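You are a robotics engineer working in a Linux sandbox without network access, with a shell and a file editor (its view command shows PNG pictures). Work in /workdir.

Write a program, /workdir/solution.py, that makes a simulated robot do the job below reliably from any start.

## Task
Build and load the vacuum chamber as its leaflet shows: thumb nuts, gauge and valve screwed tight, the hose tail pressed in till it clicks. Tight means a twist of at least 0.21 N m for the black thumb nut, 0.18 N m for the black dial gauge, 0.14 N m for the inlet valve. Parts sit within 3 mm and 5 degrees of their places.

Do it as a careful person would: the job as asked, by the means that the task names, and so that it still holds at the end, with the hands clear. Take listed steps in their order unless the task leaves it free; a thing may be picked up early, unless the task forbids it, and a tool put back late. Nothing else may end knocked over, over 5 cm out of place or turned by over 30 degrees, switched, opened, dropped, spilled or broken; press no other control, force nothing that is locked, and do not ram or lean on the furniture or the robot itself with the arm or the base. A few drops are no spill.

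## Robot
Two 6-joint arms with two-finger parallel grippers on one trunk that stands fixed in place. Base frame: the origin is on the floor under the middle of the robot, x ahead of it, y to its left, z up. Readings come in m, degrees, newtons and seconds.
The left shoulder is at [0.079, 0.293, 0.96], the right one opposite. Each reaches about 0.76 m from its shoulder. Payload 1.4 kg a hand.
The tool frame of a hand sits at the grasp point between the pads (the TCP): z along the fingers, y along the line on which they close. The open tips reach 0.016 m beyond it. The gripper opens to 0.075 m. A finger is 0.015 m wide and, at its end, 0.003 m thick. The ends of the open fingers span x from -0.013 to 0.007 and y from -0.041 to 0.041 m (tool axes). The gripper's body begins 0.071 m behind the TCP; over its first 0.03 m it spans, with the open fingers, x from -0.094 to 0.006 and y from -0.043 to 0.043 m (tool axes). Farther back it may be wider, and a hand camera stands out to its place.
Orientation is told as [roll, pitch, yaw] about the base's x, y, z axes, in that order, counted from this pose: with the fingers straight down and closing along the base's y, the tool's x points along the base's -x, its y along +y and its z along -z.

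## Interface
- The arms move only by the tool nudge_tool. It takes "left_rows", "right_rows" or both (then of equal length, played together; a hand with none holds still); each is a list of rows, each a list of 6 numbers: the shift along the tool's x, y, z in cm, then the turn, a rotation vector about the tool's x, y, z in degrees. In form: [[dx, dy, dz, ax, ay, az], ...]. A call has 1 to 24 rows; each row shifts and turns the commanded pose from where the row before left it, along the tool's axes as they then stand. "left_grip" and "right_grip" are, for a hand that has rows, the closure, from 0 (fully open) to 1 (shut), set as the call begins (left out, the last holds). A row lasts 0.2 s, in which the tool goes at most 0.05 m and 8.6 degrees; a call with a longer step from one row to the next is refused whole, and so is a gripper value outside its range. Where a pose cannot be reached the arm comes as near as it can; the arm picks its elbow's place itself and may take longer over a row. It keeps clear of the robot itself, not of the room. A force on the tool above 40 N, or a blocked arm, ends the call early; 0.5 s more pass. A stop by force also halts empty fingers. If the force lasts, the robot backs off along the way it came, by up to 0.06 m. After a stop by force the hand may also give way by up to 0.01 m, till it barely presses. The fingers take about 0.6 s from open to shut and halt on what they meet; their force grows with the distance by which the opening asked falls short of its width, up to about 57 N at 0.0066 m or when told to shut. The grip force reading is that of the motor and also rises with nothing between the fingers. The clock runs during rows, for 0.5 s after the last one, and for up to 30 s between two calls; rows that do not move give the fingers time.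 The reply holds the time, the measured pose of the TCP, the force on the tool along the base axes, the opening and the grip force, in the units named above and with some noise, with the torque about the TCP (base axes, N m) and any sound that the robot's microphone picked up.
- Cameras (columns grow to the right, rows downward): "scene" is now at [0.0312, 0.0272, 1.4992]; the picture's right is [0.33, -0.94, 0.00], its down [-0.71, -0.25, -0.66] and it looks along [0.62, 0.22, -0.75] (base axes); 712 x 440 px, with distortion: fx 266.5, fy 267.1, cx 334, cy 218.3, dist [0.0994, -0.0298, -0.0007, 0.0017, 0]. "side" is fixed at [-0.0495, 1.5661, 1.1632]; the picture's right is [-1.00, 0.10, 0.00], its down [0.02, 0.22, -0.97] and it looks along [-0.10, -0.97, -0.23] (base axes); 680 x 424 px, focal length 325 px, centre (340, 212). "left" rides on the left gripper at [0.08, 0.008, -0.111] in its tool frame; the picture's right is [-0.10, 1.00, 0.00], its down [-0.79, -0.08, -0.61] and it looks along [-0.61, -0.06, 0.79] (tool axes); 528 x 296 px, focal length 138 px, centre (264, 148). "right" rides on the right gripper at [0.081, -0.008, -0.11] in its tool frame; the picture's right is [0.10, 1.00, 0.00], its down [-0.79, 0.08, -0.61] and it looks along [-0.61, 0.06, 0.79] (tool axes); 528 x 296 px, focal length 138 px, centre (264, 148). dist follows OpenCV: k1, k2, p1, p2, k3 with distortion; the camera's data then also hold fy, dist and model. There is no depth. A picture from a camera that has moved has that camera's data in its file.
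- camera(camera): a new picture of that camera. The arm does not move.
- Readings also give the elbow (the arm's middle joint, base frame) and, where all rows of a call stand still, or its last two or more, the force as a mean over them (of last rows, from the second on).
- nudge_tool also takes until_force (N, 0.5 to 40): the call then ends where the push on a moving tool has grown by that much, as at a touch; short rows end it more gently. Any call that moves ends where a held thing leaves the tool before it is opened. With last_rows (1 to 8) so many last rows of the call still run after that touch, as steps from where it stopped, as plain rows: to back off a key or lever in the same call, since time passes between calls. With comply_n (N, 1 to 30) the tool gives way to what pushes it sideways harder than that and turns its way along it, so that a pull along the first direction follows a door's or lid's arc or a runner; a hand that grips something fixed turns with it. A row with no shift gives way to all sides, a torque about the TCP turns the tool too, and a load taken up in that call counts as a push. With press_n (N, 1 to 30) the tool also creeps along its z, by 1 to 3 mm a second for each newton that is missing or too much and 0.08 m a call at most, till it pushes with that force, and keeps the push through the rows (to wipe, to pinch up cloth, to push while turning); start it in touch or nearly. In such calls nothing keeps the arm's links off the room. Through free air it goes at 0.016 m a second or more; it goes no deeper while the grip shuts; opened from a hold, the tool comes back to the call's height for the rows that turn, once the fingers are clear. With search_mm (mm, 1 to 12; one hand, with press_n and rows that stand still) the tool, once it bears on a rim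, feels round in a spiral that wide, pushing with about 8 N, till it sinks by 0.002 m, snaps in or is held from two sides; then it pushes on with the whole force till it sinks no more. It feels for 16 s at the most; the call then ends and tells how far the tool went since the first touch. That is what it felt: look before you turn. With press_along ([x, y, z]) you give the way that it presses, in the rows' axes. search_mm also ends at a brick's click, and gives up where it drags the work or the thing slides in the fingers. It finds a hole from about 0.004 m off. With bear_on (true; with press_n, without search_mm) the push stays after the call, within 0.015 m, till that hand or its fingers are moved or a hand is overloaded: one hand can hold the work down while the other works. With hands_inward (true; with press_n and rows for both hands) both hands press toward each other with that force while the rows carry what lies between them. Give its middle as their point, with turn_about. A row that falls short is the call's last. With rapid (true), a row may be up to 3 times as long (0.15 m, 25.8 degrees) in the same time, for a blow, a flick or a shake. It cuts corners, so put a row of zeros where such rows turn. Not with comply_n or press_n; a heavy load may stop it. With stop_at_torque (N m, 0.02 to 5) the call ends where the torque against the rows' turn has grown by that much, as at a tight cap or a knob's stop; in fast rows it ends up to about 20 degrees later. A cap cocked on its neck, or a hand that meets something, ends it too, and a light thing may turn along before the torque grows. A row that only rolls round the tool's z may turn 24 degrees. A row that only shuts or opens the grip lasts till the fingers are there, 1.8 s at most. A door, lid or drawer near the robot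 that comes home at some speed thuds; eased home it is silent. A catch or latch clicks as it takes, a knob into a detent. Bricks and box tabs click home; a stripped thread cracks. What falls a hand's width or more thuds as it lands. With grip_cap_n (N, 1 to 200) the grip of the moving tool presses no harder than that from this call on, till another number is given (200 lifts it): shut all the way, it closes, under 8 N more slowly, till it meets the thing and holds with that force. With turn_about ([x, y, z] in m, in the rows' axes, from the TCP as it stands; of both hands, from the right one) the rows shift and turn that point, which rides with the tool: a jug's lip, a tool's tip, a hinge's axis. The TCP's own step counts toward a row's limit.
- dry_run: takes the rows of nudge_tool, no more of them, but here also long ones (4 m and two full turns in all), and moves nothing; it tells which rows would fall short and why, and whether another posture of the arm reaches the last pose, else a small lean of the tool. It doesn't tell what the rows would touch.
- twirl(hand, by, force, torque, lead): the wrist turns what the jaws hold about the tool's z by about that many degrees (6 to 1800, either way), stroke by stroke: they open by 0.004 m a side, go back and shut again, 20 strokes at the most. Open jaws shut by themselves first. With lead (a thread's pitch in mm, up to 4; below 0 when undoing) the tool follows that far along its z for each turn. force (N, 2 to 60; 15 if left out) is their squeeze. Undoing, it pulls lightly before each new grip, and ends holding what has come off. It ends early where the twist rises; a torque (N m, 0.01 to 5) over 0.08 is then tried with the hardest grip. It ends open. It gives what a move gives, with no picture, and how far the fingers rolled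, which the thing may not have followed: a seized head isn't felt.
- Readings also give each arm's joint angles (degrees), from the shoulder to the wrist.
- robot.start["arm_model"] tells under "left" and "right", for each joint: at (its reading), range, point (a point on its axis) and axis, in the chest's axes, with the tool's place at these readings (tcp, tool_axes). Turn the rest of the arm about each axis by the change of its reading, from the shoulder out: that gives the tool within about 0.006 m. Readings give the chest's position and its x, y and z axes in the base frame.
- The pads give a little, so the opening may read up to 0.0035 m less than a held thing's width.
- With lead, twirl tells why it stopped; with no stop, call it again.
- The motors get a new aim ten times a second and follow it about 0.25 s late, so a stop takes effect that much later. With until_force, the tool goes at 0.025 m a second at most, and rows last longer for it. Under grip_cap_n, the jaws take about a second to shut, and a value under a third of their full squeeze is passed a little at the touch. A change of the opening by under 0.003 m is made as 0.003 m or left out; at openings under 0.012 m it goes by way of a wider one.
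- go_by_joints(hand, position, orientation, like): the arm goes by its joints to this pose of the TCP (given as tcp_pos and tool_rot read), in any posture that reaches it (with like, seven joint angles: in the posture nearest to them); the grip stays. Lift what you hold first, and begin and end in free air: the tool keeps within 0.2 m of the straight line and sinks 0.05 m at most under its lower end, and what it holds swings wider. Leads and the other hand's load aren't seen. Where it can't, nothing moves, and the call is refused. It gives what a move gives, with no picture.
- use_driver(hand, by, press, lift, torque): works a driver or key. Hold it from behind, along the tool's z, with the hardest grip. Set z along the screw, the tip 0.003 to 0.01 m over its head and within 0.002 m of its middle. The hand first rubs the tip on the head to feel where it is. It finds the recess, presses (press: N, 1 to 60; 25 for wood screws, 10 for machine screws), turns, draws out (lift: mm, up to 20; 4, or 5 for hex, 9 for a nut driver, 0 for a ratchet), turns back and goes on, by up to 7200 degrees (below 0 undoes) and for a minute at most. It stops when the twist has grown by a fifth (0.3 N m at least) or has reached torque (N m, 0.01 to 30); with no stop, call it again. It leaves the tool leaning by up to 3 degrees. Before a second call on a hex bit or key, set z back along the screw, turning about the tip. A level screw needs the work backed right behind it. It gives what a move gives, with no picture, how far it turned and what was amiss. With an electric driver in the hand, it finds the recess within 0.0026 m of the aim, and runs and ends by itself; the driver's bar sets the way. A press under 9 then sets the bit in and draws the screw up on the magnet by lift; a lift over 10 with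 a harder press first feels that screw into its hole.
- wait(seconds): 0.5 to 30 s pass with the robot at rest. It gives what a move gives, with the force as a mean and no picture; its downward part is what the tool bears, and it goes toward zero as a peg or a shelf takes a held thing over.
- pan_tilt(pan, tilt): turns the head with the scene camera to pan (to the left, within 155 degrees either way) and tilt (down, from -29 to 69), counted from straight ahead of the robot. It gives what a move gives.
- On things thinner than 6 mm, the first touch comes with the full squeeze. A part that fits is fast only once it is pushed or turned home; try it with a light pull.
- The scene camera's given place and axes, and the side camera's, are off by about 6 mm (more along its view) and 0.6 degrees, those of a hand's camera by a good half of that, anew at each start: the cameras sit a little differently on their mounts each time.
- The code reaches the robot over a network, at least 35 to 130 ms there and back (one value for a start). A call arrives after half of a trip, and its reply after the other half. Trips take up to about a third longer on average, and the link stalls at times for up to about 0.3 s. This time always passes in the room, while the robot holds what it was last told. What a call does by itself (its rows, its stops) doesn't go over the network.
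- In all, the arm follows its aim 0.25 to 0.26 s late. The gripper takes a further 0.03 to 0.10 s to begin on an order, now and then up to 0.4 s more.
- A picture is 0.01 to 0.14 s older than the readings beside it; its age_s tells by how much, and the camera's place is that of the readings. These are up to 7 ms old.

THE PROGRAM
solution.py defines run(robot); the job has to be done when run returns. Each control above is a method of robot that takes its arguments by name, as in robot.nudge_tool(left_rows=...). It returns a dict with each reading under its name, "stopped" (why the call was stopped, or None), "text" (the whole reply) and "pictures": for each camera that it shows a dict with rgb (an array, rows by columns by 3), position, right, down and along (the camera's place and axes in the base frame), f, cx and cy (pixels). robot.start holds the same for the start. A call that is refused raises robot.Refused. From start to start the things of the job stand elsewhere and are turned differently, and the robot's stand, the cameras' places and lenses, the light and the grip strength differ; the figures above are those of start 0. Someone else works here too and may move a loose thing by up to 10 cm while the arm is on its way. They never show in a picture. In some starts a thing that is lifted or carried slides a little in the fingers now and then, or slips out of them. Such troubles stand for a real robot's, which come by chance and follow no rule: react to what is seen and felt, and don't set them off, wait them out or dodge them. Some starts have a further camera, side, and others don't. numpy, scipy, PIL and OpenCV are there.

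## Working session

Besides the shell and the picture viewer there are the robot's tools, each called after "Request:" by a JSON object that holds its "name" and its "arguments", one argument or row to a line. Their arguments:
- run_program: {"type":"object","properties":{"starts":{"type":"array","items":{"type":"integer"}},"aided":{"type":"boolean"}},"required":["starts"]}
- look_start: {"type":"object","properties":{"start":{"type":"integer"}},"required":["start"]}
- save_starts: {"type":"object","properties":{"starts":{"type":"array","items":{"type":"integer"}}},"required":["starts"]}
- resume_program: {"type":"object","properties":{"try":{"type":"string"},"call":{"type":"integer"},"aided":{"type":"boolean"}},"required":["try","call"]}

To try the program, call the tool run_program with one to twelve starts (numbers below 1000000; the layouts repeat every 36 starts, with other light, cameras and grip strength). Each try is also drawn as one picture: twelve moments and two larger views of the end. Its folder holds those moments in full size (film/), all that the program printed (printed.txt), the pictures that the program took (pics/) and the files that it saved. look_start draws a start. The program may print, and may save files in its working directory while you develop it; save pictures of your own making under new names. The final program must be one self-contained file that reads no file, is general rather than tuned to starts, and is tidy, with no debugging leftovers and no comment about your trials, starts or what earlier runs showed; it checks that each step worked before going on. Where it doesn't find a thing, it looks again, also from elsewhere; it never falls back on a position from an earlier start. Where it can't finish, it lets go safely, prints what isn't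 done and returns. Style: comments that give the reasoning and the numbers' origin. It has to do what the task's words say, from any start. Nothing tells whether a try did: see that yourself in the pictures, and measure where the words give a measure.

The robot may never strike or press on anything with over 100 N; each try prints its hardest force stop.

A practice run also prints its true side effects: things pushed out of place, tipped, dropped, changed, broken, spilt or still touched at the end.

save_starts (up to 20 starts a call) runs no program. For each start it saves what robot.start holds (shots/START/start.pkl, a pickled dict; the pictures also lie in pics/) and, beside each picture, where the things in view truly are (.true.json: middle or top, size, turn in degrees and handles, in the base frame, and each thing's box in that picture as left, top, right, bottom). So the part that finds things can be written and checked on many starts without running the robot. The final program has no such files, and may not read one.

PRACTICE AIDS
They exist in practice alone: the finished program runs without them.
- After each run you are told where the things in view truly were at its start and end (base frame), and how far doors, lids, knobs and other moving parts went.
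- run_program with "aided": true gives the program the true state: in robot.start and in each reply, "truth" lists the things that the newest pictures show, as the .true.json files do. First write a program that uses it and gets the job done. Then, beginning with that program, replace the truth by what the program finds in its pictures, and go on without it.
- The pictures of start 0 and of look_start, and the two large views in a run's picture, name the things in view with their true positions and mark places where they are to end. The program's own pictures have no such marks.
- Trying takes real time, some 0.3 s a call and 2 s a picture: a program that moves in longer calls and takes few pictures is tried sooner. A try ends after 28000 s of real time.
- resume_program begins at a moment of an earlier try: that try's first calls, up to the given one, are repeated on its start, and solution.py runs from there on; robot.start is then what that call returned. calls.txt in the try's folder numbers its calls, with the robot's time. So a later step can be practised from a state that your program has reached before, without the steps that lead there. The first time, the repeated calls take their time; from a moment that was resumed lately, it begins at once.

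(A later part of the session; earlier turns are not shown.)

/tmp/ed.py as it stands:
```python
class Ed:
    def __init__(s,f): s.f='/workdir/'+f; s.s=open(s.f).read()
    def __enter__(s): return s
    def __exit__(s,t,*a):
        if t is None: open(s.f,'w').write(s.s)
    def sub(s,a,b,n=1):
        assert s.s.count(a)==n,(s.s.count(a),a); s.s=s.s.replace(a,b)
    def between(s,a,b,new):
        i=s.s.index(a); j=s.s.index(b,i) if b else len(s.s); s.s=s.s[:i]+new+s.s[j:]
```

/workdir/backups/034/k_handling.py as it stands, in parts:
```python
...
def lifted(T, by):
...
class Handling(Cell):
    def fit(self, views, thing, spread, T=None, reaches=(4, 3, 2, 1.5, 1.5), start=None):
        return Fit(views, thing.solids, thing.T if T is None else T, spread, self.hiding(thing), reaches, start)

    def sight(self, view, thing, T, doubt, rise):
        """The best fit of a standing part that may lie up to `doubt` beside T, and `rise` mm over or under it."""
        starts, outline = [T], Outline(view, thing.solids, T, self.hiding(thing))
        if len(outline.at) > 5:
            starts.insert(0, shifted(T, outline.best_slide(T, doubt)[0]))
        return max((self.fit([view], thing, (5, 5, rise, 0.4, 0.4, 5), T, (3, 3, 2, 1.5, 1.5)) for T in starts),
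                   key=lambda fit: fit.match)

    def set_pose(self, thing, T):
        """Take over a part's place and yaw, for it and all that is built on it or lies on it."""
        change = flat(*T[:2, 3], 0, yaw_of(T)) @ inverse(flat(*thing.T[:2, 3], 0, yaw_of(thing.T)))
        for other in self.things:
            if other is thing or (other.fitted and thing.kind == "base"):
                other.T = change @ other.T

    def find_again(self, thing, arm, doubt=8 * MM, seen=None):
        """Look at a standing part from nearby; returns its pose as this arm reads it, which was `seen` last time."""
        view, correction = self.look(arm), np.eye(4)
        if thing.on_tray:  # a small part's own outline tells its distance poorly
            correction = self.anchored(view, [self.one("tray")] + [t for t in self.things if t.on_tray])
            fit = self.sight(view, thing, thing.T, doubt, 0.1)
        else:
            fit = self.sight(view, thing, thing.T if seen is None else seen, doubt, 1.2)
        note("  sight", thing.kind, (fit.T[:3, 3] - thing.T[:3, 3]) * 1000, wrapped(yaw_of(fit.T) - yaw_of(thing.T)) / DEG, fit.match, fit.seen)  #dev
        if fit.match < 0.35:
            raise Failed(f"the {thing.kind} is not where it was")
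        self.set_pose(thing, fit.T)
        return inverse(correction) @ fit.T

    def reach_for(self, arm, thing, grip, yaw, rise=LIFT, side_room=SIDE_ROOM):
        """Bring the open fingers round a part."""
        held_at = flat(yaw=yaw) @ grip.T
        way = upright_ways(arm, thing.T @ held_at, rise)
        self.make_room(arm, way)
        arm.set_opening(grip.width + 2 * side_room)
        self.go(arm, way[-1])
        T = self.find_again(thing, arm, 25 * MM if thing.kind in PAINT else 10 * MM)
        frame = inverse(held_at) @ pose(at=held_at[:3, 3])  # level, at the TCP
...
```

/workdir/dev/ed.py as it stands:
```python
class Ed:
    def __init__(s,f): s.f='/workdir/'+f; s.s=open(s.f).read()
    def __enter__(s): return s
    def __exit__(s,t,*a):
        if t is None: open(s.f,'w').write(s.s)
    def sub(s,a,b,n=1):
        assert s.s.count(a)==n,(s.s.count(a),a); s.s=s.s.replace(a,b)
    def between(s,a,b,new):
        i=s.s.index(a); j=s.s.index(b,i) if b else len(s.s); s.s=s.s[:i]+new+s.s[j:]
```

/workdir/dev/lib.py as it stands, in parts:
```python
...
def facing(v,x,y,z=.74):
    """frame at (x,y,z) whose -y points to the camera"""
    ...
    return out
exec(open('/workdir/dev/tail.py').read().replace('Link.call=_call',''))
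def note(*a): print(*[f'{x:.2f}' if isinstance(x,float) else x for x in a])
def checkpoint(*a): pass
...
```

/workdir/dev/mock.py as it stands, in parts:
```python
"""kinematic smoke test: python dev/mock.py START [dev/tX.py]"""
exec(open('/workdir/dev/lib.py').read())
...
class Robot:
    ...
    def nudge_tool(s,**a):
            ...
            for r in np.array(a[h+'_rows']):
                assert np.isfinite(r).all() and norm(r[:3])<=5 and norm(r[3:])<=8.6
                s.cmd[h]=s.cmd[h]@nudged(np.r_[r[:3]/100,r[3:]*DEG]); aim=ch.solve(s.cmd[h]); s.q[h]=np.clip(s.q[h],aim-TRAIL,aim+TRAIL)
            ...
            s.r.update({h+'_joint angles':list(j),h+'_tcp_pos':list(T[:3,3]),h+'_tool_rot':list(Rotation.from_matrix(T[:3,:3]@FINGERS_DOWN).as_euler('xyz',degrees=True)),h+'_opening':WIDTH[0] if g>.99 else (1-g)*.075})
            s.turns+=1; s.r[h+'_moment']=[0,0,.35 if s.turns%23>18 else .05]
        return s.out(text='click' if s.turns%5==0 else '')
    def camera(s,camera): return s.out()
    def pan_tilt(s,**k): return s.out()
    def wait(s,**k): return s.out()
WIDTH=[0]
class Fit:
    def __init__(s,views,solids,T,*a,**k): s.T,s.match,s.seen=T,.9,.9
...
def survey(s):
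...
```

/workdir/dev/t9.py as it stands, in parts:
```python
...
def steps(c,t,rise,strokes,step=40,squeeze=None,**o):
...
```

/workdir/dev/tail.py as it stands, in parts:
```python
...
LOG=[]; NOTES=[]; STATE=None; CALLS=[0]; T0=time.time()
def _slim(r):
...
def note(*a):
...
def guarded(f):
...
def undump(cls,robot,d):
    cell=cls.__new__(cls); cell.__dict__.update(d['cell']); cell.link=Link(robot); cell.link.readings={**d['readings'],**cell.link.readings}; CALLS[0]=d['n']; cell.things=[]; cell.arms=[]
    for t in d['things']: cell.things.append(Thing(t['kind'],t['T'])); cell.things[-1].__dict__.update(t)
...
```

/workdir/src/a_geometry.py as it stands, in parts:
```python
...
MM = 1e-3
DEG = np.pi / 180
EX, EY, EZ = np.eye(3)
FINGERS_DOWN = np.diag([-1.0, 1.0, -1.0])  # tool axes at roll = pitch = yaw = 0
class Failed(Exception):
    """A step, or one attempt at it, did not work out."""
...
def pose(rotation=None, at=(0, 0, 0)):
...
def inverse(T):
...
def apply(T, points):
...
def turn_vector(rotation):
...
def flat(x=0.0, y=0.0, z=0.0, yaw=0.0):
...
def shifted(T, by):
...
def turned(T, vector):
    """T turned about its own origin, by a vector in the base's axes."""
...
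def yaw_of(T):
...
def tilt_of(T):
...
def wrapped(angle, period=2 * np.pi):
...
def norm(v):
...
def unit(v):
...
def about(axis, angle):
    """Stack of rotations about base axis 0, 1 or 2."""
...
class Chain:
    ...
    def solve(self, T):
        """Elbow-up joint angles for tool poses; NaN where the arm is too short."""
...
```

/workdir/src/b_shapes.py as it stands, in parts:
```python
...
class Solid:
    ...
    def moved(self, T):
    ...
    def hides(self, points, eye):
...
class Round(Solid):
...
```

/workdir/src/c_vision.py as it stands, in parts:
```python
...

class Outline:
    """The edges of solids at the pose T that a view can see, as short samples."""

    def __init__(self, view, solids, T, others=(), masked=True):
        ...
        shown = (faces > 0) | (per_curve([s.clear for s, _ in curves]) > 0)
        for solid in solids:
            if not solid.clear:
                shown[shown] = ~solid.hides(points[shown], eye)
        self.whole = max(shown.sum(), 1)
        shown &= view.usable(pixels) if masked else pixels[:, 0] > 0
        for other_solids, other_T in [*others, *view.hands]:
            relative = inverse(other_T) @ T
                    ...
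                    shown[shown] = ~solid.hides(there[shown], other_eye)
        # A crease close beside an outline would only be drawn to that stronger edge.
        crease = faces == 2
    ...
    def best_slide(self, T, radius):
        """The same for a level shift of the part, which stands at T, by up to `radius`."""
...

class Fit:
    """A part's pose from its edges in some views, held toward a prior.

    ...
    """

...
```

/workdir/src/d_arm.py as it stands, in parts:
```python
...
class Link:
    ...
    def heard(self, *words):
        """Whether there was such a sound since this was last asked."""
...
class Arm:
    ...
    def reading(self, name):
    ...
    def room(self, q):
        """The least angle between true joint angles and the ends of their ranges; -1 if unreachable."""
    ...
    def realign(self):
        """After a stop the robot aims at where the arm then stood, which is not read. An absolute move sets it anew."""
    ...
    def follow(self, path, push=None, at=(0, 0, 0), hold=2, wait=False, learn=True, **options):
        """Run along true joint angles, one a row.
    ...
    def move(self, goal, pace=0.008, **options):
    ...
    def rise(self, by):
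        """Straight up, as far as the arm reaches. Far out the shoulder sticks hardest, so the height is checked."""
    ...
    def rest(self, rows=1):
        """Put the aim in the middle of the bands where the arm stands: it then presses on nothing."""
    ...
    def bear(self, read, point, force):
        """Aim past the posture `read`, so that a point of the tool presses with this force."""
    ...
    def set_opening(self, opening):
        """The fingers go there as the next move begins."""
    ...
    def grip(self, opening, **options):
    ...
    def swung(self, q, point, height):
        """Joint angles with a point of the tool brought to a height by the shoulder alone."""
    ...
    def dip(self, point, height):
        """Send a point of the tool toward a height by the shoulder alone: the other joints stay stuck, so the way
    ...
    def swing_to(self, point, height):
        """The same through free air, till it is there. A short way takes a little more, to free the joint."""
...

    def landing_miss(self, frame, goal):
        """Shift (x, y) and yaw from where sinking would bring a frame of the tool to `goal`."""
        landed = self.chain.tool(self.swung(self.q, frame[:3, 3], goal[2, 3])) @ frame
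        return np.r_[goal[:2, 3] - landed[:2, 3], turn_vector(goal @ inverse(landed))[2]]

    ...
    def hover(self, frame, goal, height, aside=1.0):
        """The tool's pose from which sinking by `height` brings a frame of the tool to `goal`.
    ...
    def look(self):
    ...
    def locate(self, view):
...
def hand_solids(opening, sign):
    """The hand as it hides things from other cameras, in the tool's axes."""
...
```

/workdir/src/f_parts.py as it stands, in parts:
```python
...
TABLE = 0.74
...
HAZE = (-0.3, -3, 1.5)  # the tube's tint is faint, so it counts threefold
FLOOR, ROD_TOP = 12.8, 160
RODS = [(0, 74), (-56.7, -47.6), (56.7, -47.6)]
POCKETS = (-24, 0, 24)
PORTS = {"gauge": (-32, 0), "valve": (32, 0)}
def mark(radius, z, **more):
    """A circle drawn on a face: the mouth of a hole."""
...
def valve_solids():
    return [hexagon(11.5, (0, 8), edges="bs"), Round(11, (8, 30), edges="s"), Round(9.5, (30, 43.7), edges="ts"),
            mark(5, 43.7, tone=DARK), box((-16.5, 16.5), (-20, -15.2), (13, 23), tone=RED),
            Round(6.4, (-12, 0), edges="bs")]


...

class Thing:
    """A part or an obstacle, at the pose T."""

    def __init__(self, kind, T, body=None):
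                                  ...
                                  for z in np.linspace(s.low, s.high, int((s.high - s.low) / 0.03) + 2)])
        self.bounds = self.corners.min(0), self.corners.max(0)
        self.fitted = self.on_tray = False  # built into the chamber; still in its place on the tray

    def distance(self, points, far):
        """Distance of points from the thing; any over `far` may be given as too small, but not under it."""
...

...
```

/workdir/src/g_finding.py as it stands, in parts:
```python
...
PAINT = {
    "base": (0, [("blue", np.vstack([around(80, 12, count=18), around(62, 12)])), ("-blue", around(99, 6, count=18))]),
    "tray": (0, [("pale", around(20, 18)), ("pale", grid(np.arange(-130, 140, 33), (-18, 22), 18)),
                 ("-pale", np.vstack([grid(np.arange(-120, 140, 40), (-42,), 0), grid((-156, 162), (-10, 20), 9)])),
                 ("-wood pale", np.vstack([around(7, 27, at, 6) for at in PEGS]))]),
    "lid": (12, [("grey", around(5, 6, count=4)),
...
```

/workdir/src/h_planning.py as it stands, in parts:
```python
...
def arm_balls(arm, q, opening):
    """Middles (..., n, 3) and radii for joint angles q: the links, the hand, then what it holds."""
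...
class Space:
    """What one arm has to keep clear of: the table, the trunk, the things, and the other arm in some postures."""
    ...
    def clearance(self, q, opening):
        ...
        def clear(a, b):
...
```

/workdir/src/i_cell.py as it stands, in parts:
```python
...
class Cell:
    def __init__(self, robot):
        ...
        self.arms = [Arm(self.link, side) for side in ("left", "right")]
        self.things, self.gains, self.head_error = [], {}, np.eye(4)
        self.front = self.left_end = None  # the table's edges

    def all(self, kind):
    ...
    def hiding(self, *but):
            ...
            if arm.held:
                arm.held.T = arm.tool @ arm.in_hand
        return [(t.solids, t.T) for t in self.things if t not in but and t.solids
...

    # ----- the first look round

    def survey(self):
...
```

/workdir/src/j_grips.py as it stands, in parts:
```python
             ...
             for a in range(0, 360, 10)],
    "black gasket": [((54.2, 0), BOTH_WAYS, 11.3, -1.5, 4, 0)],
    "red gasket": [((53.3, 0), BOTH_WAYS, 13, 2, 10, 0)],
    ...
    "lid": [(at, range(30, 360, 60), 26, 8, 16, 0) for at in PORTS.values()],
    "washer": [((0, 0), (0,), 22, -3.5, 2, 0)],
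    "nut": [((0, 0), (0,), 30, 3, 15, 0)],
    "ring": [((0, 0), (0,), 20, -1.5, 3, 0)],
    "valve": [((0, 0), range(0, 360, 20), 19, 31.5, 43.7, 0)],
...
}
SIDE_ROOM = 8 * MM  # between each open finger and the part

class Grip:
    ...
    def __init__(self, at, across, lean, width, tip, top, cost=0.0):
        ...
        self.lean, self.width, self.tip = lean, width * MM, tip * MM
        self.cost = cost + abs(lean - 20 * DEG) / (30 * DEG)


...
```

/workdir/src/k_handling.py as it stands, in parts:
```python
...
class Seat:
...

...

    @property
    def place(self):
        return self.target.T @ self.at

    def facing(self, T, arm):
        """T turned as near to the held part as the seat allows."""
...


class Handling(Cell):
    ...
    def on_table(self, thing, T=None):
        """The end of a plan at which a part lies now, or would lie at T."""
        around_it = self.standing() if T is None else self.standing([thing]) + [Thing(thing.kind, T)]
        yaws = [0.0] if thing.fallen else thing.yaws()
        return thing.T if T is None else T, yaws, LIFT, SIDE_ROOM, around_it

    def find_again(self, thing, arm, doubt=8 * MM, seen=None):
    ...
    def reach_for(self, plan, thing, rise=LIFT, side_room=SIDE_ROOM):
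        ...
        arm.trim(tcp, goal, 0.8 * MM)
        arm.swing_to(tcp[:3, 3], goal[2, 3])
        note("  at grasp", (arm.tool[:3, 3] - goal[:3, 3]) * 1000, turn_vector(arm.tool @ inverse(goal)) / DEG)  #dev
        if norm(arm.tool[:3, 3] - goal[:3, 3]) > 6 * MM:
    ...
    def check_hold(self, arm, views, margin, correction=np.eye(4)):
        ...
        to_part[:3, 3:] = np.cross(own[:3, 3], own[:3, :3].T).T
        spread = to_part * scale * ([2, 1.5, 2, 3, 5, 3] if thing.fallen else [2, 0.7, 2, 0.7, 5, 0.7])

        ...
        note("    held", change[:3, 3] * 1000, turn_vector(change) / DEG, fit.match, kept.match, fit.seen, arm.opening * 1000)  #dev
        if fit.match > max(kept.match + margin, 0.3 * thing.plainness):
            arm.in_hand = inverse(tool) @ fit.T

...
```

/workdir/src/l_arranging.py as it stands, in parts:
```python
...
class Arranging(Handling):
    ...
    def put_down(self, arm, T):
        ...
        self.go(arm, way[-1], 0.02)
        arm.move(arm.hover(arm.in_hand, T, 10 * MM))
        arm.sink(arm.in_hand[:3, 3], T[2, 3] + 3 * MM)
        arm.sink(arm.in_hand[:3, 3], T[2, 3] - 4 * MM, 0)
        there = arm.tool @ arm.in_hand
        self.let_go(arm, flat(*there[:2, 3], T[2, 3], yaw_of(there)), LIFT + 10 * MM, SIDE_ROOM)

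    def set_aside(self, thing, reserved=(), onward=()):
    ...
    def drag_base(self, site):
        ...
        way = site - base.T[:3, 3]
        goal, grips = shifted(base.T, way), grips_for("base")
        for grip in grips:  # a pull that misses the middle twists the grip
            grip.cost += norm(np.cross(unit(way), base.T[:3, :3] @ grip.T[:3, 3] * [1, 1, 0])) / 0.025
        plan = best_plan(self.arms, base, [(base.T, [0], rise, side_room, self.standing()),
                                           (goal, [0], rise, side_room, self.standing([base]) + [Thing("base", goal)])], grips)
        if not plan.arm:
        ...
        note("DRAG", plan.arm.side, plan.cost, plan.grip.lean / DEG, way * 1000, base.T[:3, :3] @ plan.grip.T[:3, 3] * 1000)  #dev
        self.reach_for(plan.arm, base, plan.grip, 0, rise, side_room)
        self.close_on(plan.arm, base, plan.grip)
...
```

```bash
cd /workdir; python - <<'E'
exec(open('dev/ed.py').read())
with Ed('src/k_handling.py') as e:
    e.sub('''        around_it = self.standing() if T is None else self.standing([thing]) + [Thing(thing.kind, T)]
        yaws = [0.0] if thing.fallen else thing.yaws()
        return thing.T if T is None else T, yaws, LIFT, SIDE_ROOM, around_it
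''','''        there = thing if T is None else Thing(thing.kind, T)
        return there.T, [0.0] if there.toppled else there.yaws(), LIFT, SIDE_ROOM, self.standing([thing]) + [there]
''')
    e.sub("if thing.fallen else [2, 0.7","if arm.grasp.rough else [2, 0.7")
    e.sub('''        if fit.match > max(kept.match + margin, 0.3 * thing.plainness):
''','''        if max(fit.match, kept.match) < 0.2 * thing.plainness and fit.seen > 0.4:
            raise Failed(f"the {thing.kind} is not seen in the fingers")
        if fit.match > max(kept.match + margin, 0.3 * thing.plainness):
''')
    e.sub('''        arm.swing_to(tcp[:3, 3], goal[2, 3])
        note("  at grasp"''','''        if 0 < plan.grip.tip < 1 * MM:  # a thin part on a bare top: the fingertips have to rest on that
            arm.swing_to(tcp[:3, 3], goal[2, 3] + 3 * MM)
            arm.dip(tcp[:3, 3], goal[2, 3] - 5 * MM)
            goal[2, 3] = arm.tool[2, 3] + plan.grip.tip
        else:
            arm.swing_to(tcp[:3, 3], goal[2, 3])
        note("  at grasp"''')
with Ed('src/d_arm.py') as e:
    e.sub('''    def landing_miss(self, frame, goal):
        """Shift (x, y) and yaw from where sinking would bring a frame of the tool to `goal`."""
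        landed = self.chain.tool(self.swung(self.q, frame[:3, 3], goal[2, 3])) @ frame
''','''    def landing(self, frame, goal):
        """Where a dip to the height of `goal` would bring a frame of the tool."""
        return self.chain.tool(self.swung(self.q, frame[:3, 3], goal[2, 3])) @ frame

    def landing_miss(self, frame, goal):
        """Shift (x, y) and yaw from there to the goal."""
        landed = self.landing(frame, goal)
''')
with Ed('src/f_parts.py') as e:
    e.sub('''

class Thing:''','''PLAINNESS = {"tube": 0.5, "lid": 0.65, "valve": 0.65, "gauge": 0.65}  # how well its edges show, where not fully


class Thing:''')
    e.sub('''        self.bounds = self.corners.min(0), self.corners.max(0)
''','''        self.bounds, self.plainness = (self.corners.min(0), self.corners.max(0)), PLAINNESS.get(kind, 1)
''')
    e.sub('''    def distance(self, points, far):''','''    @property
    def toppled(self):
        return tilt_of(self.T) > 25 * DEG

    def distance(self, points, far):''')
with Ed('src/j_grips.py') as e:
    e.sub('''"black gasket": [((54.2, 0), BOTH_WAYS, 11.3, -1.5, 4, 0)],''','''"black gasket": [((54.2, 0), BOTH_WAYS, 11.3, tip, 4, cost) for tip, cost in ((-1.5, 0), (0.9, 3))],''')
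    e.sub('''"washer": [((0, 0), (0,), 22, -3.5, 2, 0)],''','''"washer": [((0, 0), (0,), 22, -3.5, 2, 0), ((0, 0), (0,), 22, 0.9, 2.9, 8)],''')
    e.sub('''"ring": [((0, 0), (0,), 20, -1.5, 3, 0)],''','''"ring": [((0, 0), (0,), 20, -1.5, 3, 0), ((0, 0), (0,), 20, 0.9, 3.9, 8)],''')
    e.sub('''SIDE_ROOM = 8 * MM  # between each open finger and the part''','''SIDE_ROOM, SEAT_ROOM = 8 * MM, 4 * MM  # between each open finger and the part: to take it, and to let it go''')
    e.sub('''        self.cost = cost + abs(lean - 20 * DEG) / (30 * DEG)
''','''        self.cost, self.rough = cost + abs(lean - 20 * DEG) / (30 * DEG), False
''')
with Ed('src/i_cell.py') as e:
    e.sub('''        self.things, self.gains, self.head_error = [], {}, np.eye(4)
''','''        self.things, self.gains, self.head_error, self.random = [], {}, np.eye(4), np.random.default_rng(0)
''')
    e.sub("arm.held.T = arm.tool @ arm.in_hand","arm.held.T = arm.part")
    e.sub('''    # ----- the first look round
''','''    def fit(self, views, thing, spread, T=None, reaches=(4, 3, 2, 1.5, 1.5), start=None):
        return Fit(views, thing.solids, thing.T if T is None else T, spread, self.hiding(thing), reaches, start)

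    def sight(self, view, thing, T, doubt, rise):
        """The best fit of a resting part that may lie up to `doubt` beside T, and `rise` mm over or under it."""
        starts, outline = [T], Outline(view, thing.solids, T, self.hiding(thing))
        if len(outline.at) > 5:
            starts.insert(0, shifted(T, outline.best_slide(T, doubt)[0]))
        spread = level_spread(T, (5, 5, rise, 0.4, 0.4, 5))
        return max((self.fit([view], thing, spread, T, (3, 3, 2, 1.5, 1.5)) for T in starts), key=lambda fit: fit.match)

    def set_pose(self, thing, T):
        """Take over a part's place and yaw, for it and all that is built on it or lies on it."""
        change = flat(*T[:2, 3], 0, yaw_of(T @ inverse(thing.T))) @ inverse(flat(*thing.T[:2, 3]))
        for other in self.things:
            if other is thing or {"base": other.fitted, "tray": other.on_tray}.get(thing.kind):
                other.T = change @ other.T

    def anchored(self, view, main):
        """Correct a view's pose so that it shows the base or the tray as known; returns the correction."""
        anchors = [main] + [t for t in self.things if (t.on_tray if main.kind == "tray" else t.fitted and t.kind == "lid")]
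        solids = [solid.moved(inverse(main.T) @ t.T) for t in anchors for solid in t.solids]
        start, others, fits = inverse(view.arm.corrections.get(main.kind, np.eye(4))) @ main.T, self.hiding(*anchors), []
        for reaches in ((5, 4, 3, 2, 1.5, 1.5), (3, 2, 1.5, 1.5)):
            fits.append(Fit([view], solids, main.T, (3, 3, 3, 0.5, 0.5, 0.5), others, reaches, start))
            start = pose(main.T[:3, :3], fits[0].T[:3, 3])  # the shiny rods can hold a fit at a wrong turn
        fit = max(fits, key=lambda fit: fit.match)
        correction = view.arm.corrections[main.kind] = main.T @ inverse(fit.T) if fit.match > 0.3 else np.eye(4)
        note("    anchor", view.arm.side, (fit.T[:3, 3] - main.T[:3, 3]) * 1000, turn_vector(fit.T @ inverse(main.T)) / DEG, fit.match, fit.seen)  #dev
        if fit.match < 0.25 and fit.seen > 0.3:
            raise Failed(f"the {main.kind} is not where it was")
        view.T = correction @ view.T
        return correction

    def watch(self, arm, points, camera, postures=None):
        """Put a hand's camera where it sees these points well, across the line of sight of another camera,
        and clear of the other arm in its postures. Tells whether it got there."""
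        worker, middle, count = self.other(arm), points.mean(0), 6000
        around_z, up, far, aside, lean, roll = self.random.uniform(
            [-180 * DEG, 10 * DEG, 0.10, -60 * DEG, 20 * DEG, -25 * DEG],
            [180 * DEG, 50 * DEG, 0.32, 60 * DEG, 85 * DEG, 25 * DEG], (count, 6)).T
        poses = np.tile(np.eye(4), (count, 1, 1))
        poses[:, :3, :3] = about(2, around_z + np.pi + aside) @ about(1, -lean) @ about(2, roll) @ FINGERS_DOWN
        poses[:, :3, 3] = (middle + far[:, None] * (about(2, around_z) @ about(1, -up))[..., 0]
                           - poses[:, :3, :3] @ arm.mount[:3, 3])
        q = np.vstack([arm.q, arm.chain.solve(poses)])
        stay = np.arange(len(q)) == 0
        able = arm.room(q) > 3 * DEG
        q, stay = q[able], stay[able]
        cameras = arm.chain.tool(q) @ arm.mount
        seen = (points - cameras[:, None, :3, 3]) @ cameras[:, :3, :3]
        slopes = seen[..., :2] / np.maximum(seen[..., 2:], 0.01)
        # The picture spans slopes of 1.9 by 1.07; its own fingers fill the half with y over 0.
        inside = (np.abs(slopes[..., 0]) < 1.7) & (slopes[..., 1] > -0.98) & (slopes[..., 1] < -0.08)
        sight, other_sight = (unit(middle - T[..., :3, 3]) for T in (cameras, camera))
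        merit = inside.mean(1) ** 2 * norm(np.cross(sight, other_sight)) / (norm(seen.mean(1)) + 0.05) * (1 + 0.3 * stay)
        some = np.argsort(-merit)[:500]
        some = some[Space(arm, self.standing(), worker, postures).clearance(q[some], arm.opening) > 0.015][:80]
        tool = worker.tool if postures is None else worker.chain.tool(postures[0])
        hiding = [(hand_solids(worker.opening, worker.chain.sign), tool)] + [
            (t.solids, t.T) for t in self.standing() if t.kind in ("base", "lid", "gauge", "valve", "blank", "sinker")
            and norm(t.T[:2, 3] - middle[:2]) < 0.25]
        for k in some:
            merit[k] *= unhidden(points, cameras[k, :3, 3], hiding).mean()
        for k in sorted(some, key=lambda k: -merit[k])[:5]:
            try:
                note("  watch", merit[k], stay[k], (cameras[k, :3, 3] - middle) * 1000)  #dev
                if not stay[k]:
                    self.go(arm, q[k], may_park=False)
                return merit[k] > 0.3
            except Failed:
                continue
        return False

    # ----- the first look round
''')
with Ed('src/c_vision.py') as e:
    e.sub('''class Outline:
''','''def unhidden(points, eye, things):
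    """Which points the eye sees past things, given as (solids, pose)."""
    shown = np.ones(len(points), bool)
    for solids, T in things:
        there, eye_there = apply(inverse(T), points), apply(inverse(T), eye)
        for solid in solids:
            if not solid.clear and shown.any():
                shown[shown] = ~solid.hides(there[shown], eye_there)
    return shown


class Outline:
''')
    e.sub('''        for solid in solids:
            if not solid.clear:
                shown[shown] = ~solid.hides(points[shown], eye)
''','''        shown[shown] = unhidden(points[shown], eye, [(solids, np.eye(4))])
''')
    e.between('''        for other_solids, other_T in [*others, *view.hands]:''','''        # A crease close''','''        shown[shown] = unhidden(apply(T, points[shown]), view.T[:3, 3], [*others, *view.hands])
''')
    e.sub('''class Fit:
''','''def level_spread(T, spread):
    """The covariance, in the axes of T, of shifts (mm) and turns (degrees) along the base's axes."""
    to_part = np.kron(np.eye(2), T[:3, :3].T) * spread * np.repeat([MM, DEG], 3)
    return to_part @ to_part.T


class Fit:
''')
with Ed('src/l_arranging.py') as e:
    e.sub('''        arm.move(arm.hover(arm.in_hand, T, 10 * MM))
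        arm.sink(arm.in_hand[:3, 3], T[2, 3] + 3 * MM)
        arm.sink(arm.in_hand[:3, 3], T[2, 3] - 4 * MM, 0)
        there = arm.tool @ arm.in_hand
        self.let_go(arm, flat(*there[:2, 3], T[2, 3], yaw_of(there)), LIFT + 10 * MM, SIDE_ROOM)
''','''        arm.move(arm.hover(arm.in_hand, T, 8 * MM))
        arm.swing_to(arm.in_hand[:3, 3], T[2, 3] + 3 * MM)
        arm.dip(arm.in_hand[:3, 3], T[2, 3] - 4 * MM)
        self.let_go(arm, shifted(T, (arm.part - T)[:3, 3] * [1, 1, 0]), LIFT + 10 * MM, SIDE_ROOM)
''')
    e.sub('''        goal, grips = shifted(base.T, way), grips_for("base")
''','''        stages, grips = [shifted(base.T, share * way) for share in np.linspace(0, 1, 6)], grips_for("base")
''')
    e.sub('''[(base.T, [0], rise, side_room, self.standing()),
                                           (goal, [0], rise, side_room, self.standing([base]) + [Thing("base", goal)])], grips)''','''[(T, [0], rise, side_room, self.standing([base]) + [Thing("base", T)])
                                           for T in stages], grips)''')
    e.sub("self.reach_for(plan.arm, base, plan.grip, 0, rise, side_room)","self.reach_for(plan, base, rise, side_room)")
with Ed('dev/tail.py') as e:
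    e.sub("cell.things=[]; cell.arms=[]","cell.things=[]; cell.arms=[]; cell.random=np.random.default_rng(0)")
E
cat > src/m_screwing.py <<'E'


# ---------------------------------------------------------------------------
# Screwing and pressing. With the fingers upright the arms hardly reach the lid, so the
# hand stays leaned and circles the screw's axis, stroke by stroke.
# ---------------------------------------------------------------------------

TURNS = np.arange(-270, 271, 5) * DEG  # of the hand about a screw, counted from facing away from the shoulder
QUICK, SLOW = 16 * DEG, 7.5 * DEG  # per row
# N m. Turning freely, the joints' friction reads 0 to 0.11; so a reading this much over "tight" proves it.
SURE_TWIST, AIMED_TWIST = 0.16, 0.20
TWIST_PER_TURN = 0.007 / DEG  # on its seat, a screw's twist grows by a little less than this


class Thread:
    """How a kind of part is screwed: the twist that makes it tight (N m), pitch and way from where the thread
    takes it to just over its seat (mm), its pinch, the opening to swing back with (mm), the squeeze to run it
    down with (N), and the turn after which its faces repeat (degrees; 0 for round)."""

    def __init__(self, tight, pitch, way, pinch, opening, squeeze, faces=0):
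        self.tight, self.pinch, self.squeeze, self.faces = tight, pinch, squeeze, faces * DEG
        self.pitch, self.way, self.opening = pitch * MM / (2 * np.pi), way * MM, opening * MM


THREADS = {"nut": Thread(0.21, 1.25, 7.1, (30, 4, 15), 52, 16),
           "valve": Thread(0.14, 1.3, 3.5, (19, 32, 43.7), 42, 16),
           "gauge": Thread(0.18, 1.3, 3.5, (22, 36, 52), 74, 16, 90)}
BEAR_DOWN = pushing(-EZ, -EZ)


class Crank:
    """One arm's grip on an upright screw, and the range of turns that it can hold it at."""

    def __init__(self, arm, at, grip, space, opening):
        self.arm, self.grip, self.at, self.lead, self.squeeze = arm, grip, at.copy(), np.zeros(3), 0
        out = at[:2] - arm.chain.root[:2]
        angles = np.arctan2(out[1], out[0]) + TURNS - yaw_of(grip.T @ pose(FINGERS_DOWN))
        q = np.stack([self.joints(angles), self.joints(angles, LIFT * EZ)])
        able = arm.room(q).min(0) > 5 * DEG
        able[able] = space.clearance(q[0, able], opening) > 2 * MM
        runs = [list(run) for good, run in itertools.groupby(range(len(angles)), lambda k: able[k]) if good]
        run = max(runs, key=lambda run: len(run) - 0.01 * abs(TURNS[run].mean()), default=[0])
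        self.low, self.high = angles[run[0]], angles[run[-1]]
        self.span = self.high - self.low

    def joints(self, angles, shift=0.0):
        poses = np.tile(np.eye(4), (len(angles), 1, 1))
        poses[:, :3, :3], poses[:, :3, 3] = about(2, np.asarray(angles)), self.at + shift
        return self.arm.chain.solve(poses @ self.grip.T)

    @property
    def angle(self):
        middle = (self.low + self.high) / 2
        return middle + wrapped(yaw_of(self.arm.tool @ inverse(self.grip.T)) - middle)

    @property
    def point(self):
        return inverse(self.grip.T)[:3, 3]

    @property
    def off_axis(self):
        return apply(self.arm.tool, self.point) - self.at

    def swing(self, to, shift, step, **options):
        """Circle the axis to an angle, `step` a row, and end `shift` from it."""
        count = int(max(abs(to - self.angle) / step, norm(shift - self.off_axis) / (4 * MM))) + 2
        speed = np.minimum(np.minimum(np.arange(count) + 1, count - np.arange(count)), 2.0)
        share = np.cumsum(speed) / speed.sum()
        path = self.joints(self.angle + share * (to - self.angle), self.off_axis + np.outer(share, shift - self.off_axis))
        if np.isnan(path).any():
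            raise Failed(f"out of the {self.arm.side} arm's reach")
        self.arm.follow(path, at=self.point, rapid=True, **options)

    def swing_back(self, to, opening):
        """With open fingers. Each swing ends off the axis by much the same, so the next one is led by that."""
        self.arm.set_opening(opening)
        self.swing(to, self.lead, QUICK, wait=True)
        self.lead, self.squeeze = np.clip(self.lead - 0.6 * self.off_axis, -5 * MM, 5 * MM), 0
        self.centre(to)

    def centre(self, angle):
        for _ in range(3):
            note("     off", self.off_axis * 1000, (self.angle - angle) / DEG)  #dev
            if np.abs(self.off_axis).max() < 4 * MM:
                return
            self.swing(angle, np.zeros(3), SLOW)
        raise Failed(f"the {self.arm.side} hand does not get round the screw")


class Screwing(Arranging):
    def best_crank(self, thing):
        thread, things = THREADS[thing.kind], self.standing([thing])
        cranks = [Crank(arm, thing.T[:3, 3], Grip((0, 0), 90 * DEG, lean, *thread.pinch), Space(arm, things), thread.opening)
                  for arm in self.arms for lean in LEANS[1:]]
        crank = max(cranks, key=lambda crank: min(crank.span, 200 * DEG) - abs(crank.grip.lean - 20 * DEG))
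        if crank.span < max(thread.faces + 10 * DEG, 25 * DEG):
            raise Failed(f"neither hand can turn the {thing.kind}")
        return crank

    def start_angle(self, crank, thing):
        """The farthest back that the fingers can take a screw."""
        faces = THREADS[thing.kind].faces
        return crank.high - ((crank.high - yaw_of(thing.T)) % faces if faces else 0)

    def take_up(self, thing):
        """Bring the open fingers of the better hand round a screw."""
        crank, thread = self.best_crank(thing), THREADS[thing.kind]
        arm, angles = crank.arm, np.linspace(crank.low, crank.high, 7)
        note("CRANK", thing.kind, arm.side, crank.span / DEG, crank.grip.lean / DEG)  #dev
        self.make_room(arm, np.vstack([crank.joints(angles), crank.joints(angles, LIFT * EZ)]))
        arm.set_opening(thread.opening)
        self.go(arm, crank.joints([self.start_angle(crank, thing)], LIFT * EZ)[0])
        view = self.look(arm)
        correction = self.anchored(view, self.one("base"))
        yaws = np.arange(-24, 25, 8) * DEG if thread.faces else [0]
        fit = max((self.fit([view], thing, (0.5, 0.5, 2, 0.5, 0.5, 5), thing.T @ flat(yaw=yaw)) for yaw in yaws),
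                  key=lambda fit: fit.match - 0.3 * abs(yaw_of(fit.T @ inverse(thing.T))))
        note("  screw", (fit.T[:3, 3] - thing.T[:3, 3]) * 1000, turn_vector(fit.T @ inverse(thing.T)) / DEG, fit.match, fit.seen)  #dev
        if fit.match < 0.25 * thing.plainness and fit.seen > 0.3:
            raise Failed(f"the {thing.kind} is not on its thread")
        thing.T = flat(*thing.T[:3, 3], yaw_of(fit.T))
        crank.at = apply(inverse(correction), thing.T[:3, 3])
        crank.swing(self.start_angle(crank, thing), np.zeros(3), SLOW)
        crank.centre(self.start_angle(crank, thing))
        return crank

    def turn_by(self, crank, thing, angle, squeeze, step):
        """Turn a screw in by up to this angle, with a new grip if need be; returns the twist read at the end."""
        thread, arm = THREADS[thing.kind], crank.arm
        if crank.angle - crank.low < min(angle, 20 * DEG):
            crank.swing_back(self.start_angle(crank, thing), thread.opening)
        start, closing = crank.angle, squeeze != crank.squeeze
        angle, crank.squeeze = min(angle, start - crank.low), squeeze
        sink = np.clip(thing.slack, 0, thread.pitch * angle)
        arm.set_opening(0)
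        try:
            crank.swing(start - angle, crank.off_axis * [1, 1, 0] - sink * EZ, step, push=BEAR_DOWN, wait=closing,
                        hold=2 if step == SLOW else 0, grip_cap_n=squeeze)
        finally:
            thing.T = lifted(thing.T, -sink) @ flat(yaw=crank.angle - start)
            thing.slack -= thread.pitch * (start - crank.angle)
            crank.at[2] -= sink
        note("   turned", thing.kind, (thread.way - thing.slack) / thread.pitch / DEG, "lag", (angle - start + crank.angle) / DEG, "Mz", arm.reading("moment")[2], "F", arm.reading("contact_force"), "off", crank.off_axis * 1000, arm.opening * 1000)  #dev
        if arm.opening < crank.grip.width - 5 * MM or norm(crank.off_axis[:2]) > 12 * MM:
            raise Failed(f"the fingers have slipped off the {thing.kind}")
        if thread.faces:  # its faces lie against the pads
            thing.T = nearest_turn(flat(*thing.T[:3, 3], crank.angle), thing.T, round(2 * np.pi / thread.faces))
        return arm.reading("moment")[2]

    def screw(self, thing, tighten=True):
        """Run a screw down with a grip that would slip before the thread strips, then tighten it in short steps.

        Returns how far it was turned.
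        """
        thread, crank, slack = THREADS[thing.kind], self.take_up(thing), thing.slack
        while thing.slack > thread.pitch * 20 * DEG:
            self.turn_by(crank, thing, thing.slack / thread.pitch, thread.squeeze, QUICK)
        while tighten:
            if thing.slack < -6 * MM:
                raise Failed(f"the {thing.kind} turns without getting tight")
            angle = np.clip((thread.tight + AIMED_TWIST - thing.twist) / TWIST_PER_TURN, 8 * DEG, 50 * DEG)
            thing.twist = self.turn_by(crank, thing, angle, FULL_SQUEEZE, SLOW)
            tighten = thing.twist < thread.tight + SURE_TWIST
        crank.arm.rest()
        crank.arm.grip(thread.opening)
        crank.arm.rise(LIFT)
        return (slack - thing.slack) / thread.pitch

    def press_home(self, tail):
        """Press the hose tail, which stands in the valve, harder and harder till it clicks."""
        T, yaws, *rest = self.on_table(tail)
        plan = best_plan(self.arms, tail, [(T, self.random.permutation(yaws)[:18], *rest)])  # each try from another side
        if not plan.arm:
            raise Failed("neither hand can press the hose tail")
        arm, point = plan.arm, self.reach_for(plan, tail, side_room=6 * MM)[:3, 3]
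        self.close_on(arm, tail, plan.grip)
        read, clicked = arm.read(), self.link.heard()
        for force in range(14, 51, 6):
            arm.bear(read, point, -force * EZ)
            clicked = self.link.heard("click", "snap")
            note("   press", force, (arm.chain.tool(arm.read()) - arm.chain.tool(read))[:3, 3] * 1000, arm.reading("contact_force"), arm.opening * 1000)  #dev
            if clicked or norm(arm.reading("contact_force")) > 32:  # the robot stops at 40 N
                break
        arm.bear(read, point, 0 * EZ)
        fast = clicked or self.stands_pull(arm, tail)
        arm.rest()
        arm.grip(20 * MM)
        arm.rise(LIFT + 10 * MM)
        if not fast:
            raise Failed("the hose tail does not click in")

    def stands_pull(self, arm, tail):
        """Pull with so light a grip that the fingers slide up a tail that is fast; a loose one comes along."""
        other = self.other(arm)
        eyes = [arm] + [other] * self.watch(other, apply(tail.T, tail.corners), arm.tool @ arm.mount)
        arm.rest()
        arm.grip(16 * MM)
        arm.grip(0, grip_cap_n=2)
        arm.rise(8 * MM)
        views = [self.look(hand) for hand in eyes]
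        for view in views:
            self.anchored(view, self.one("base"))
        home = self.one("valve").T @ pose(at=VALVE_TOP * MM * EZ)
        fit = max((self.fit(views, tail, (1, 1, 1, 2, 2, 1), lifted(home, by * MM), (2, 1.5, 1.5)) for by in range(0, 15, 2)),
                  key=lambda fit: fit.match)
        note("   pulled", (fit.T - home)[:3, 3] * 1000, fit.match)  #dev
        return fit.T[2, 3] - home[2, 3] < 2 * MM
E
python - <<'E'
exec(open('/workdir/dev/ed.py').read())
with Ed('src/f_parts.py') as e:
    e.sub("FLOOR, ROD_TOP = 12.8, 160","FLOOR, ROD_TOP, VALVE_TOP = 12.8, 160, 43.7")
    e.sub("Round(9.5, (30, 43.7)","Round(9.5, (30, VALVE_TOP)"); e.sub("mark(5, 43.7,","mark(5, VALVE_TOP,")
    e.sub('''still in its place on the tray
''','''still in its place on the tray
        self.slack = self.twist = 0.0  # of a screw: its way down to its seat; the last twist read on it
''')
with Ed('src/i_cell.py') as e:
    e.sub("return merit[k] > 0.3","return bool(merit[k] > 0.3)")
E
```

```text
(no output)
```

```bash
cd /workdir; python - <<'E'
exec(open('/workdir/dev/ed.py').read())
with Ed('src/m_screwing.py') as e:
    e.sub('''        plan = best_plan(self.arms, tail, [(T, self.random.permutation(yaws)[:18], *rest)])  # each try from another side
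''','''        grips = [Grip((0, 0), 0, lean, 8, 13.5, 30) for lean in LEANS]
        plan = best_plan(self.arms, tail, [(T, self.random.permutation(yaws)[:12], *rest)], grips)  # each try differs
''')
E
cat > src/n_job.py <<'E'


# ---------------------------------------------------------------------------
# The job, in the leaflet's order.
# ---------------------------------------------------------------------------

ORDER = (["black gasket", "cradle"] + ["blank"] * 3 + ["sinker", "tube", "red gasket", "lid"] + ["washer"] * 3
         + ["nut"] * 3 + ["ring"] * 2 + ["valve", "gauge", "tail"])
TAIL_CATCH = 2.5 * MM  # over its seat, the hose tail stands on its catch


class Job(Screwing):
    def seat_for(self, kind):
        """The next seat for a part of this kind, on what has been built so far."""
        base, done = self.one("base"), sum(thing.fitted for thing in self.all(kind))
        if kind == "blank":  # the far pocket first: the hand then has no blank to reach over
            cradle = self.one("cradle")
            taken = [blank.T[:3, 3] for blank in self.all(kind) if blank.fitted]
            pockets = {x: apply(cradle.T, x * MM * EX) for x in POCKETS}
            x = max((x for x, at in pockets.items() if all(norm(at - other) > 12 * MM for other in taken)),
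                    key=lambda x: reach_to(self.arms[1], pockets[x]))
            return Seat(cradle, (x, 0, 4), entry=16, rise=100, play=0.55, lever=10)
        if kind in ("washer", "nut"):
            rod = Thing("rod", base.T @ pose(at=np.r_[RODS[2 - done], ROD_TOP] * MM))
            down, drop = (23, 4.5) if kind == "washer" else (21, 9.5)
            return Seat(rod, (0, 0, -down), entry=down, rise=45, play=0.45, drop=drop)
        if kind in ("ring", *PORTS):
            port = Thing("port", self.one("lid").T @ pose(at=np.r_[PORTS.get(kind) or [*PORTS.values()][done], 16] * MM))
            if kind == "ring":
                return Seat(port, (0, 0, -1.3), entry=3.3, rise=30, play=1, drop=3.3)
            return Seat(port, (0, 0, 2.7 if kind == "valve" else 2.1), entry=11, rise=35, play=0.5, drop=5)
        if kind == "red gasket":
            return Seat(self.one("tube"), (0, 0, 104), entry=6, rise=50, play=1)
        if kind == "tail":
            return Seat(self.one("valve"), (0, 0, VALVE_TOP), entry=12, rise=35, play=0.5, drop=4.5)
        return {"black gasket": Seat(base, (0, 0, FLOOR), entry=13.6, rise=160, play=2, drop=15.5),
                "cradle": Seat(base, (0, 0, FLOOR), entry=8, rise=40, play=1, lever=35),
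                "sinker": Seat(base, (0, 0, 90.8), entry=6, rise=30, play=1, lever=30),
                "tube": Seat(base, (0, 0, 16.8), entry=9.5, rise=155, play=2.2),
                "lid": Seat(base, (0, 0, 131), entry=29, rise=45, play=0.5, lever=74)}[kind]

    # ----- mishaps

    def persist(self, thing, action, attempts=7):
        """Do something with a part; after a mishap, put things right and try again."""
        for attempt in range(attempts):
            try:
                if attempt:
                    self.recover(thing, new_grip=attempt % 2 == 0)
                return action()
            except Failed as failure:
                note("FAILED", failure)  #dev
                checkpoint(self, "failed " + thing.kind)  #dev
                if attempt == attempts - 1:
                    raise

    def withdraw(self, arm):
        """Open a hand that has lost its part, and lift the hand clear of the work."""
        arm.realign()
        arm.rest()
        if arm.held and not arm.holds:
            arm.held.T, arm.held = arm.part, None
        if not arm.held and arm.closure == 1:
            arm.grip(arm.opening + 10 * MM)
        middles, radii = arm_balls(arm, arm.q, arm.opening)
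        over = norm((middles - self.one("base").T[:3, 3])[:, :2]) < BASE_RADIUS
        lack = np.max(TABLE + np.where(over, ROD_TOP + 20, 50) * MM - middles[:, 2] + radii)
        if lack > 0 or Space(arm, self.standing()).clearance(arm.q, arm.opening) < 10 * MM:
            arm.rise(max(lack, LIFT))

    def recover(self, thing, new_grip):
        for arm in self.arms:
            self.withdraw(arm)
        arm = self.holder(thing)
        if arm and new_grip and thing.kind in ("blank", *PAINT):
            self.put_down(arm, nearest_turn(next(self.free_spots(thing, [arm], [])), arm.part, 0))
        elif not arm and not thing.fitted:
            self.locate(thing)

    def holder(self, thing):
        return next((arm for arm in self.arms if arm.held is thing), None)

    # ----- the steps

    def loading_cost(self, site):
        """How tight it would be between the rods, for the cradle and the blanks, with the base at a site."""
        trial, cost = copy.copy(self), 0
        trial.things = [Thing("base", pose(self.one("base").T[:3, :3], site))]
        for kind in ORDER[1:5]:
            seat = trial.seat_for(kind)
            part, arm = Thing(kind, seat.place), min(self.arms, key=lambda arm: reach_to(arm, self.one(kind).T[:3, 3]))
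            cost += min(best_plan([arm], part, [trial.in_seat(part, seat)]).cost, 8)
            trial.things.append(part)
            part.fitted = True
        return cost / 2

    def bring_base_near(self):
        base = self.one("base")
        site = min(itertools.islice(self.sites(), 12), key=lambda site: site[0] + self.loading_cost(site[1]))[1]
        note("SITE", site)  #dev
        for _ in range(3):
            self.clear_way(site)
            if norm(site - base.T[:3, 3]) > 15 * MM:
                self.drag_base(site)
        self.measure_base()

    def fetch(self, thing, seat):
        """Take a part with a grip that also suits its seat; where there is none, set it aside first."""
        for _ in range(3):
            plan = best_plan(self.arms, thing, [self.on_table(thing), self.in_seat(thing, seat)])
            if plan.arm and not (thing.kind == "cradle" and plan.grip.width < 5 * MM):  # its thin wall is a poor hold
                note("PLAN", thing.kind, plan.arm.side, plan.cost, plan.grip.lean / DEG, np.array(plan.yaws) / DEG)  #dev
                self.take(plan, thing)
                checkpoint(self, "took " + thing.kind)  #dev
                return plan.arm
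            self.set_aside(thing, onward=[self.in_seat(thing, seat)])
        raise Failed(f"no way to bring the {thing.kind} to its place")

    def install(self, thing):
        seat = self.seat_for(thing.kind)
        arm = self.holder(thing) or self.fetch(thing, seat)
        self.carry(arm, seat)
        self.set_in(arm, seat)
        thing.slack = THREADS[thing.kind].way if thing.kind in THREADS else TAIL_CATCH * (thing.kind == "tail")
        self.link.heard()
        self.let_go(arm, seat.facing(lifted(seat.place, thing.slack), arm), max(seat.rise - seat.drop, 0.03), SEAT_ROOM)
        # A washer hardly shows against the lid; that it slid down its rod has to do.
        thing.fitted = not self.link.heard("thud") and (self.sits(thing, seat.eyes) or thing.kind == "washer")
        checkpoint(self, "done " + thing.kind)  #dev
        if not thing.fitted:
            raise Failed(f"the {thing.kind} is not seen in its place")

    def tighten_nuts(self):
        """Go round the nuts, from the last one put on, till each has held its twist since any was turned."""
        nuts, firm = sorted(self.all("nut"), key=lambda nut: -nut.slack), 0
        for nut in itertools.islice(itertools.cycle(nuts), 9):
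            firm = 1 if self.persist(nut, lambda: self.screw(nut)) > 45 * DEG else firm + 1
            if firm == len(nuts):
                return

    def steps(self):
        """What is to do, as (its name, the call that does it)."""
        def put_on(kind):
            thing = next(thing for thing in self.all(kind) if not thing.fitted)
            self.persist(thing, lambda: thing.fitted or self.install(thing))
            if kind == "nut" and all(nut.fitted for nut in self.all(kind)):
                self.tighten_nuts()
            elif kind in THREADS:  # the first nuts are only run down, so that the lid closes evenly
                self.persist(thing, lambda: self.screw(thing, tighten=kind != "nut"))
            elif kind == "tail":
                self.persist(thing, lambda: self.press_home(thing), 4)

        return [("finding the parts", self.survey), ("base", lambda: self.persist(self.one("base"), self.bring_base_near))
                ] + [(kind, lambda kind=kind: put_on(kind)) for kind in ORDER]

    def finish(self):
        """Put down what a hand still holds, and take both hands clear."""
        for arm in self.arms:
            try:
                if self.all("base"):
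                    self.withdraw(arm)
                if arm.held:
                    self.put_down(arm, nearest_turn(next(self.free_spots(arm.held, [arm], [])), arm.part, 0))
                self.park(arm)
            except Failed as failure:
                print(f"The {arm.side} hand is not clear: {failure}.")


def run(robot):
    job = Job(robot)
    steps = job.steps()
    try:
        while steps:
            steps[0][1]()
            steps.pop(0)
        print("The chamber is built and loaded.")
    except Failed as failure:
        print(f"Stopped: {failure}. Not done: {', '.join(name for name, _ in steps)}.")
    job.finish()
E
cat > dev/t10.py <<'E'
def _t(robot):
    c=Job(robot); c.survey(); checkpoint(c,'survey'); base=c.one('base')
    c.clear_way=lambda site:[c.persist(t,lambda:c.set_aside(t,[Thing('base',shifted(base.T,k*(site-base.T[:3,3]))) for k in(.25,.5,.75,1)])) for t in c.things if t.kind in BOTHER for g in [c.gap_to_base(t,np.array([base.T[:3,3],site]))] if g[1]<min(.012,g[0]-.001)]
    c.persist(base,c.bring_base_near,2); checkpoint(c,'base'); c.link.heard=lambda *a:False
    for k,kind in enumerate(['washer']*3+['nut']*3):
        t=next(t for t in c.all(kind) if not t.fitted)
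        try:
            c.persist(t,lambda:c.install(t),2 if kind=='nut' else 1)
            if k==5: t.slack=3.2*MM; c.screw(t,False)
        except Failed as e:
            note('GAVE UP',e)
            for a in c.arms:
                if a.held: a.held=None; a.grip(.05); a.rise(.04)
            t.fitted=True
    c.look_over(); checkpoint(c,'end')
run=guarded(_t)
E
cat > dev/full.py <<'E'
_run=run
def _t(robot):
    _run(robot); LOG.append(dict(name='camera',n=CALLS[0]+1,args=dict(camera='scene'),reply=_slim(robot.camera(camera='scene')),wall=time.time()-T0))
run=guarded(_t)
E
python - <<'E'
exec(open('/workdir/dev/ed.py').read())
with Ed('dev/mock.py') as e:
    e.sub("norm(r[:3])<=5 and norm(r[3:])<=8.6","norm(r[:3])<=5*(3 if a.get('rapid') else 1) and norm(r[3:])<=8.6*(3 if a.get('rapid') else 1)")
    e.sub("[0,0,.35 if s.turns%23>18 else .05]","[0,0,.4 if s.turns%7>4 else .05]")
    e.sub("s.out(text='click' if s.turns%5==0 else '')","s.out(heard='snap' if s.turns%9==0 else None)")
    e.sub("    def wait(s,**k): return s.out()\n","    def wait(s,**k): return s.out()\n    def go_by_joints(s,hand,**k): s.cmd[hand]=Chain(hand).tool(s.q[hand]); return s.out()\n")
E
tail -30 dev/lib.py | cut -c1-220; time python dev/mock.py 6 dev/full.py 2>&1 | tail -30
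```

```text
    if cal:
        for h in arms: arms[h].offsets,arms[h].mount,arms[h].chain.root=cal[h]
    for l in L:
        if l['name']=='camera':
            c=l['args']['camera']; link.readings.update(l['state']); link.pic=with_rgb(l['reply']['pictures'])
            V.append(arms[c].look() if c in arms else View(link.pic[c])); V[-1].n=l['n']; V[-1].state=l['state']
    return arms,V
KIND={'chamber base':'base','flat black gasket':'black gasket','red rim gasket':'red gasket','clear chamber tube':'tube','white blank cradle':'cradle','steel sinker weight':'sinker','chamber lid':'lid','maple pen blank':
def truth(s):
    out={}
    for f in glob.glob(f'/workdir/shots/{s}/pics/*.true.json'):
        for t in json.load(open(f))['things']:
            k=KIND.get(t['name'],t['name']); T=flat(*t['centre'][:2],t['foot_top_z'][0],t['yaw']*DEG)
            if k=='lid': T=T@flat(0,-.0125,0)
            if not any(norm(T[:3,3]-U[:3,3])<.005 for U in out.get(k,[])): out.setdefault(k,[]).append(T)
    return out
exec(open('/workdir/dev/tail.py').read().replace('Link.call=_call',''))
def note(*a): print(*[f'{x:.2f}' if isinstance(x,float) else x for x in a])
def checkpoint(*a): pass
class NoRobot: start={}
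def load_state(run,n,cls=None):
    d=glob.glob(f'/workdir/runs/{int(run):03d}_*')[0] if str(run).isdigit() else f'/workdir/runs/{run}'
    return undump(cls or globals().get('Job',Cell),NoRobot(),pickle.load(open(f'{d}/state_{n}.pkl','rb')))
def view_at(L,c,n):
    l=[l for l in L if l['n']==n and l['name']=='camera'][0]; side=l['args']['camera']
    c.link.readings.update(l['state']); pics=with_rgb(l['reply']['pictures']); c.link.call=lambda *a,**k:{'pictures':pics}
    v=c.look({a.side:a for a in c.arms}.get(side)); v.n=n; return v
def cams(L): return [(l['n'],l['args']['camera'][0]) for l in L if l['name']=='camera']
def crop(v,p,scale=8,size=(640,480),items=(),rot=True):
    return draw(v,list(items),scale,size,np.array(p),rot=rot)
4 DRAG left 8.59 47.00 [-135.    3.    0.] [34.54 29.64 29.8 ]
96 FAILED the cradle does not go into its seat
112 FAILED the cradle does not go into its seat
151 FAILED the cradle does not go into its seat
169 FAILED the cradle does not go into its seat
206 FAILED the cradle does not go into its seat
227 FAILED the cradle does not go into its seat
265 FAILED the cradle does not go into its seat
Stopped: the cradle does not go into its seat. Not done: cradle, blank, blank, blank, sinker, tube, red gasket, lid, washer, washer, washer, nut, nut, nut, ring, ring, valve, gauge, tail.
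279 wall 41.51 cpu 44.04
calls 279 sim s 495
real	0m42.520s
user	0m40.137s
sys	0m4.118s
```

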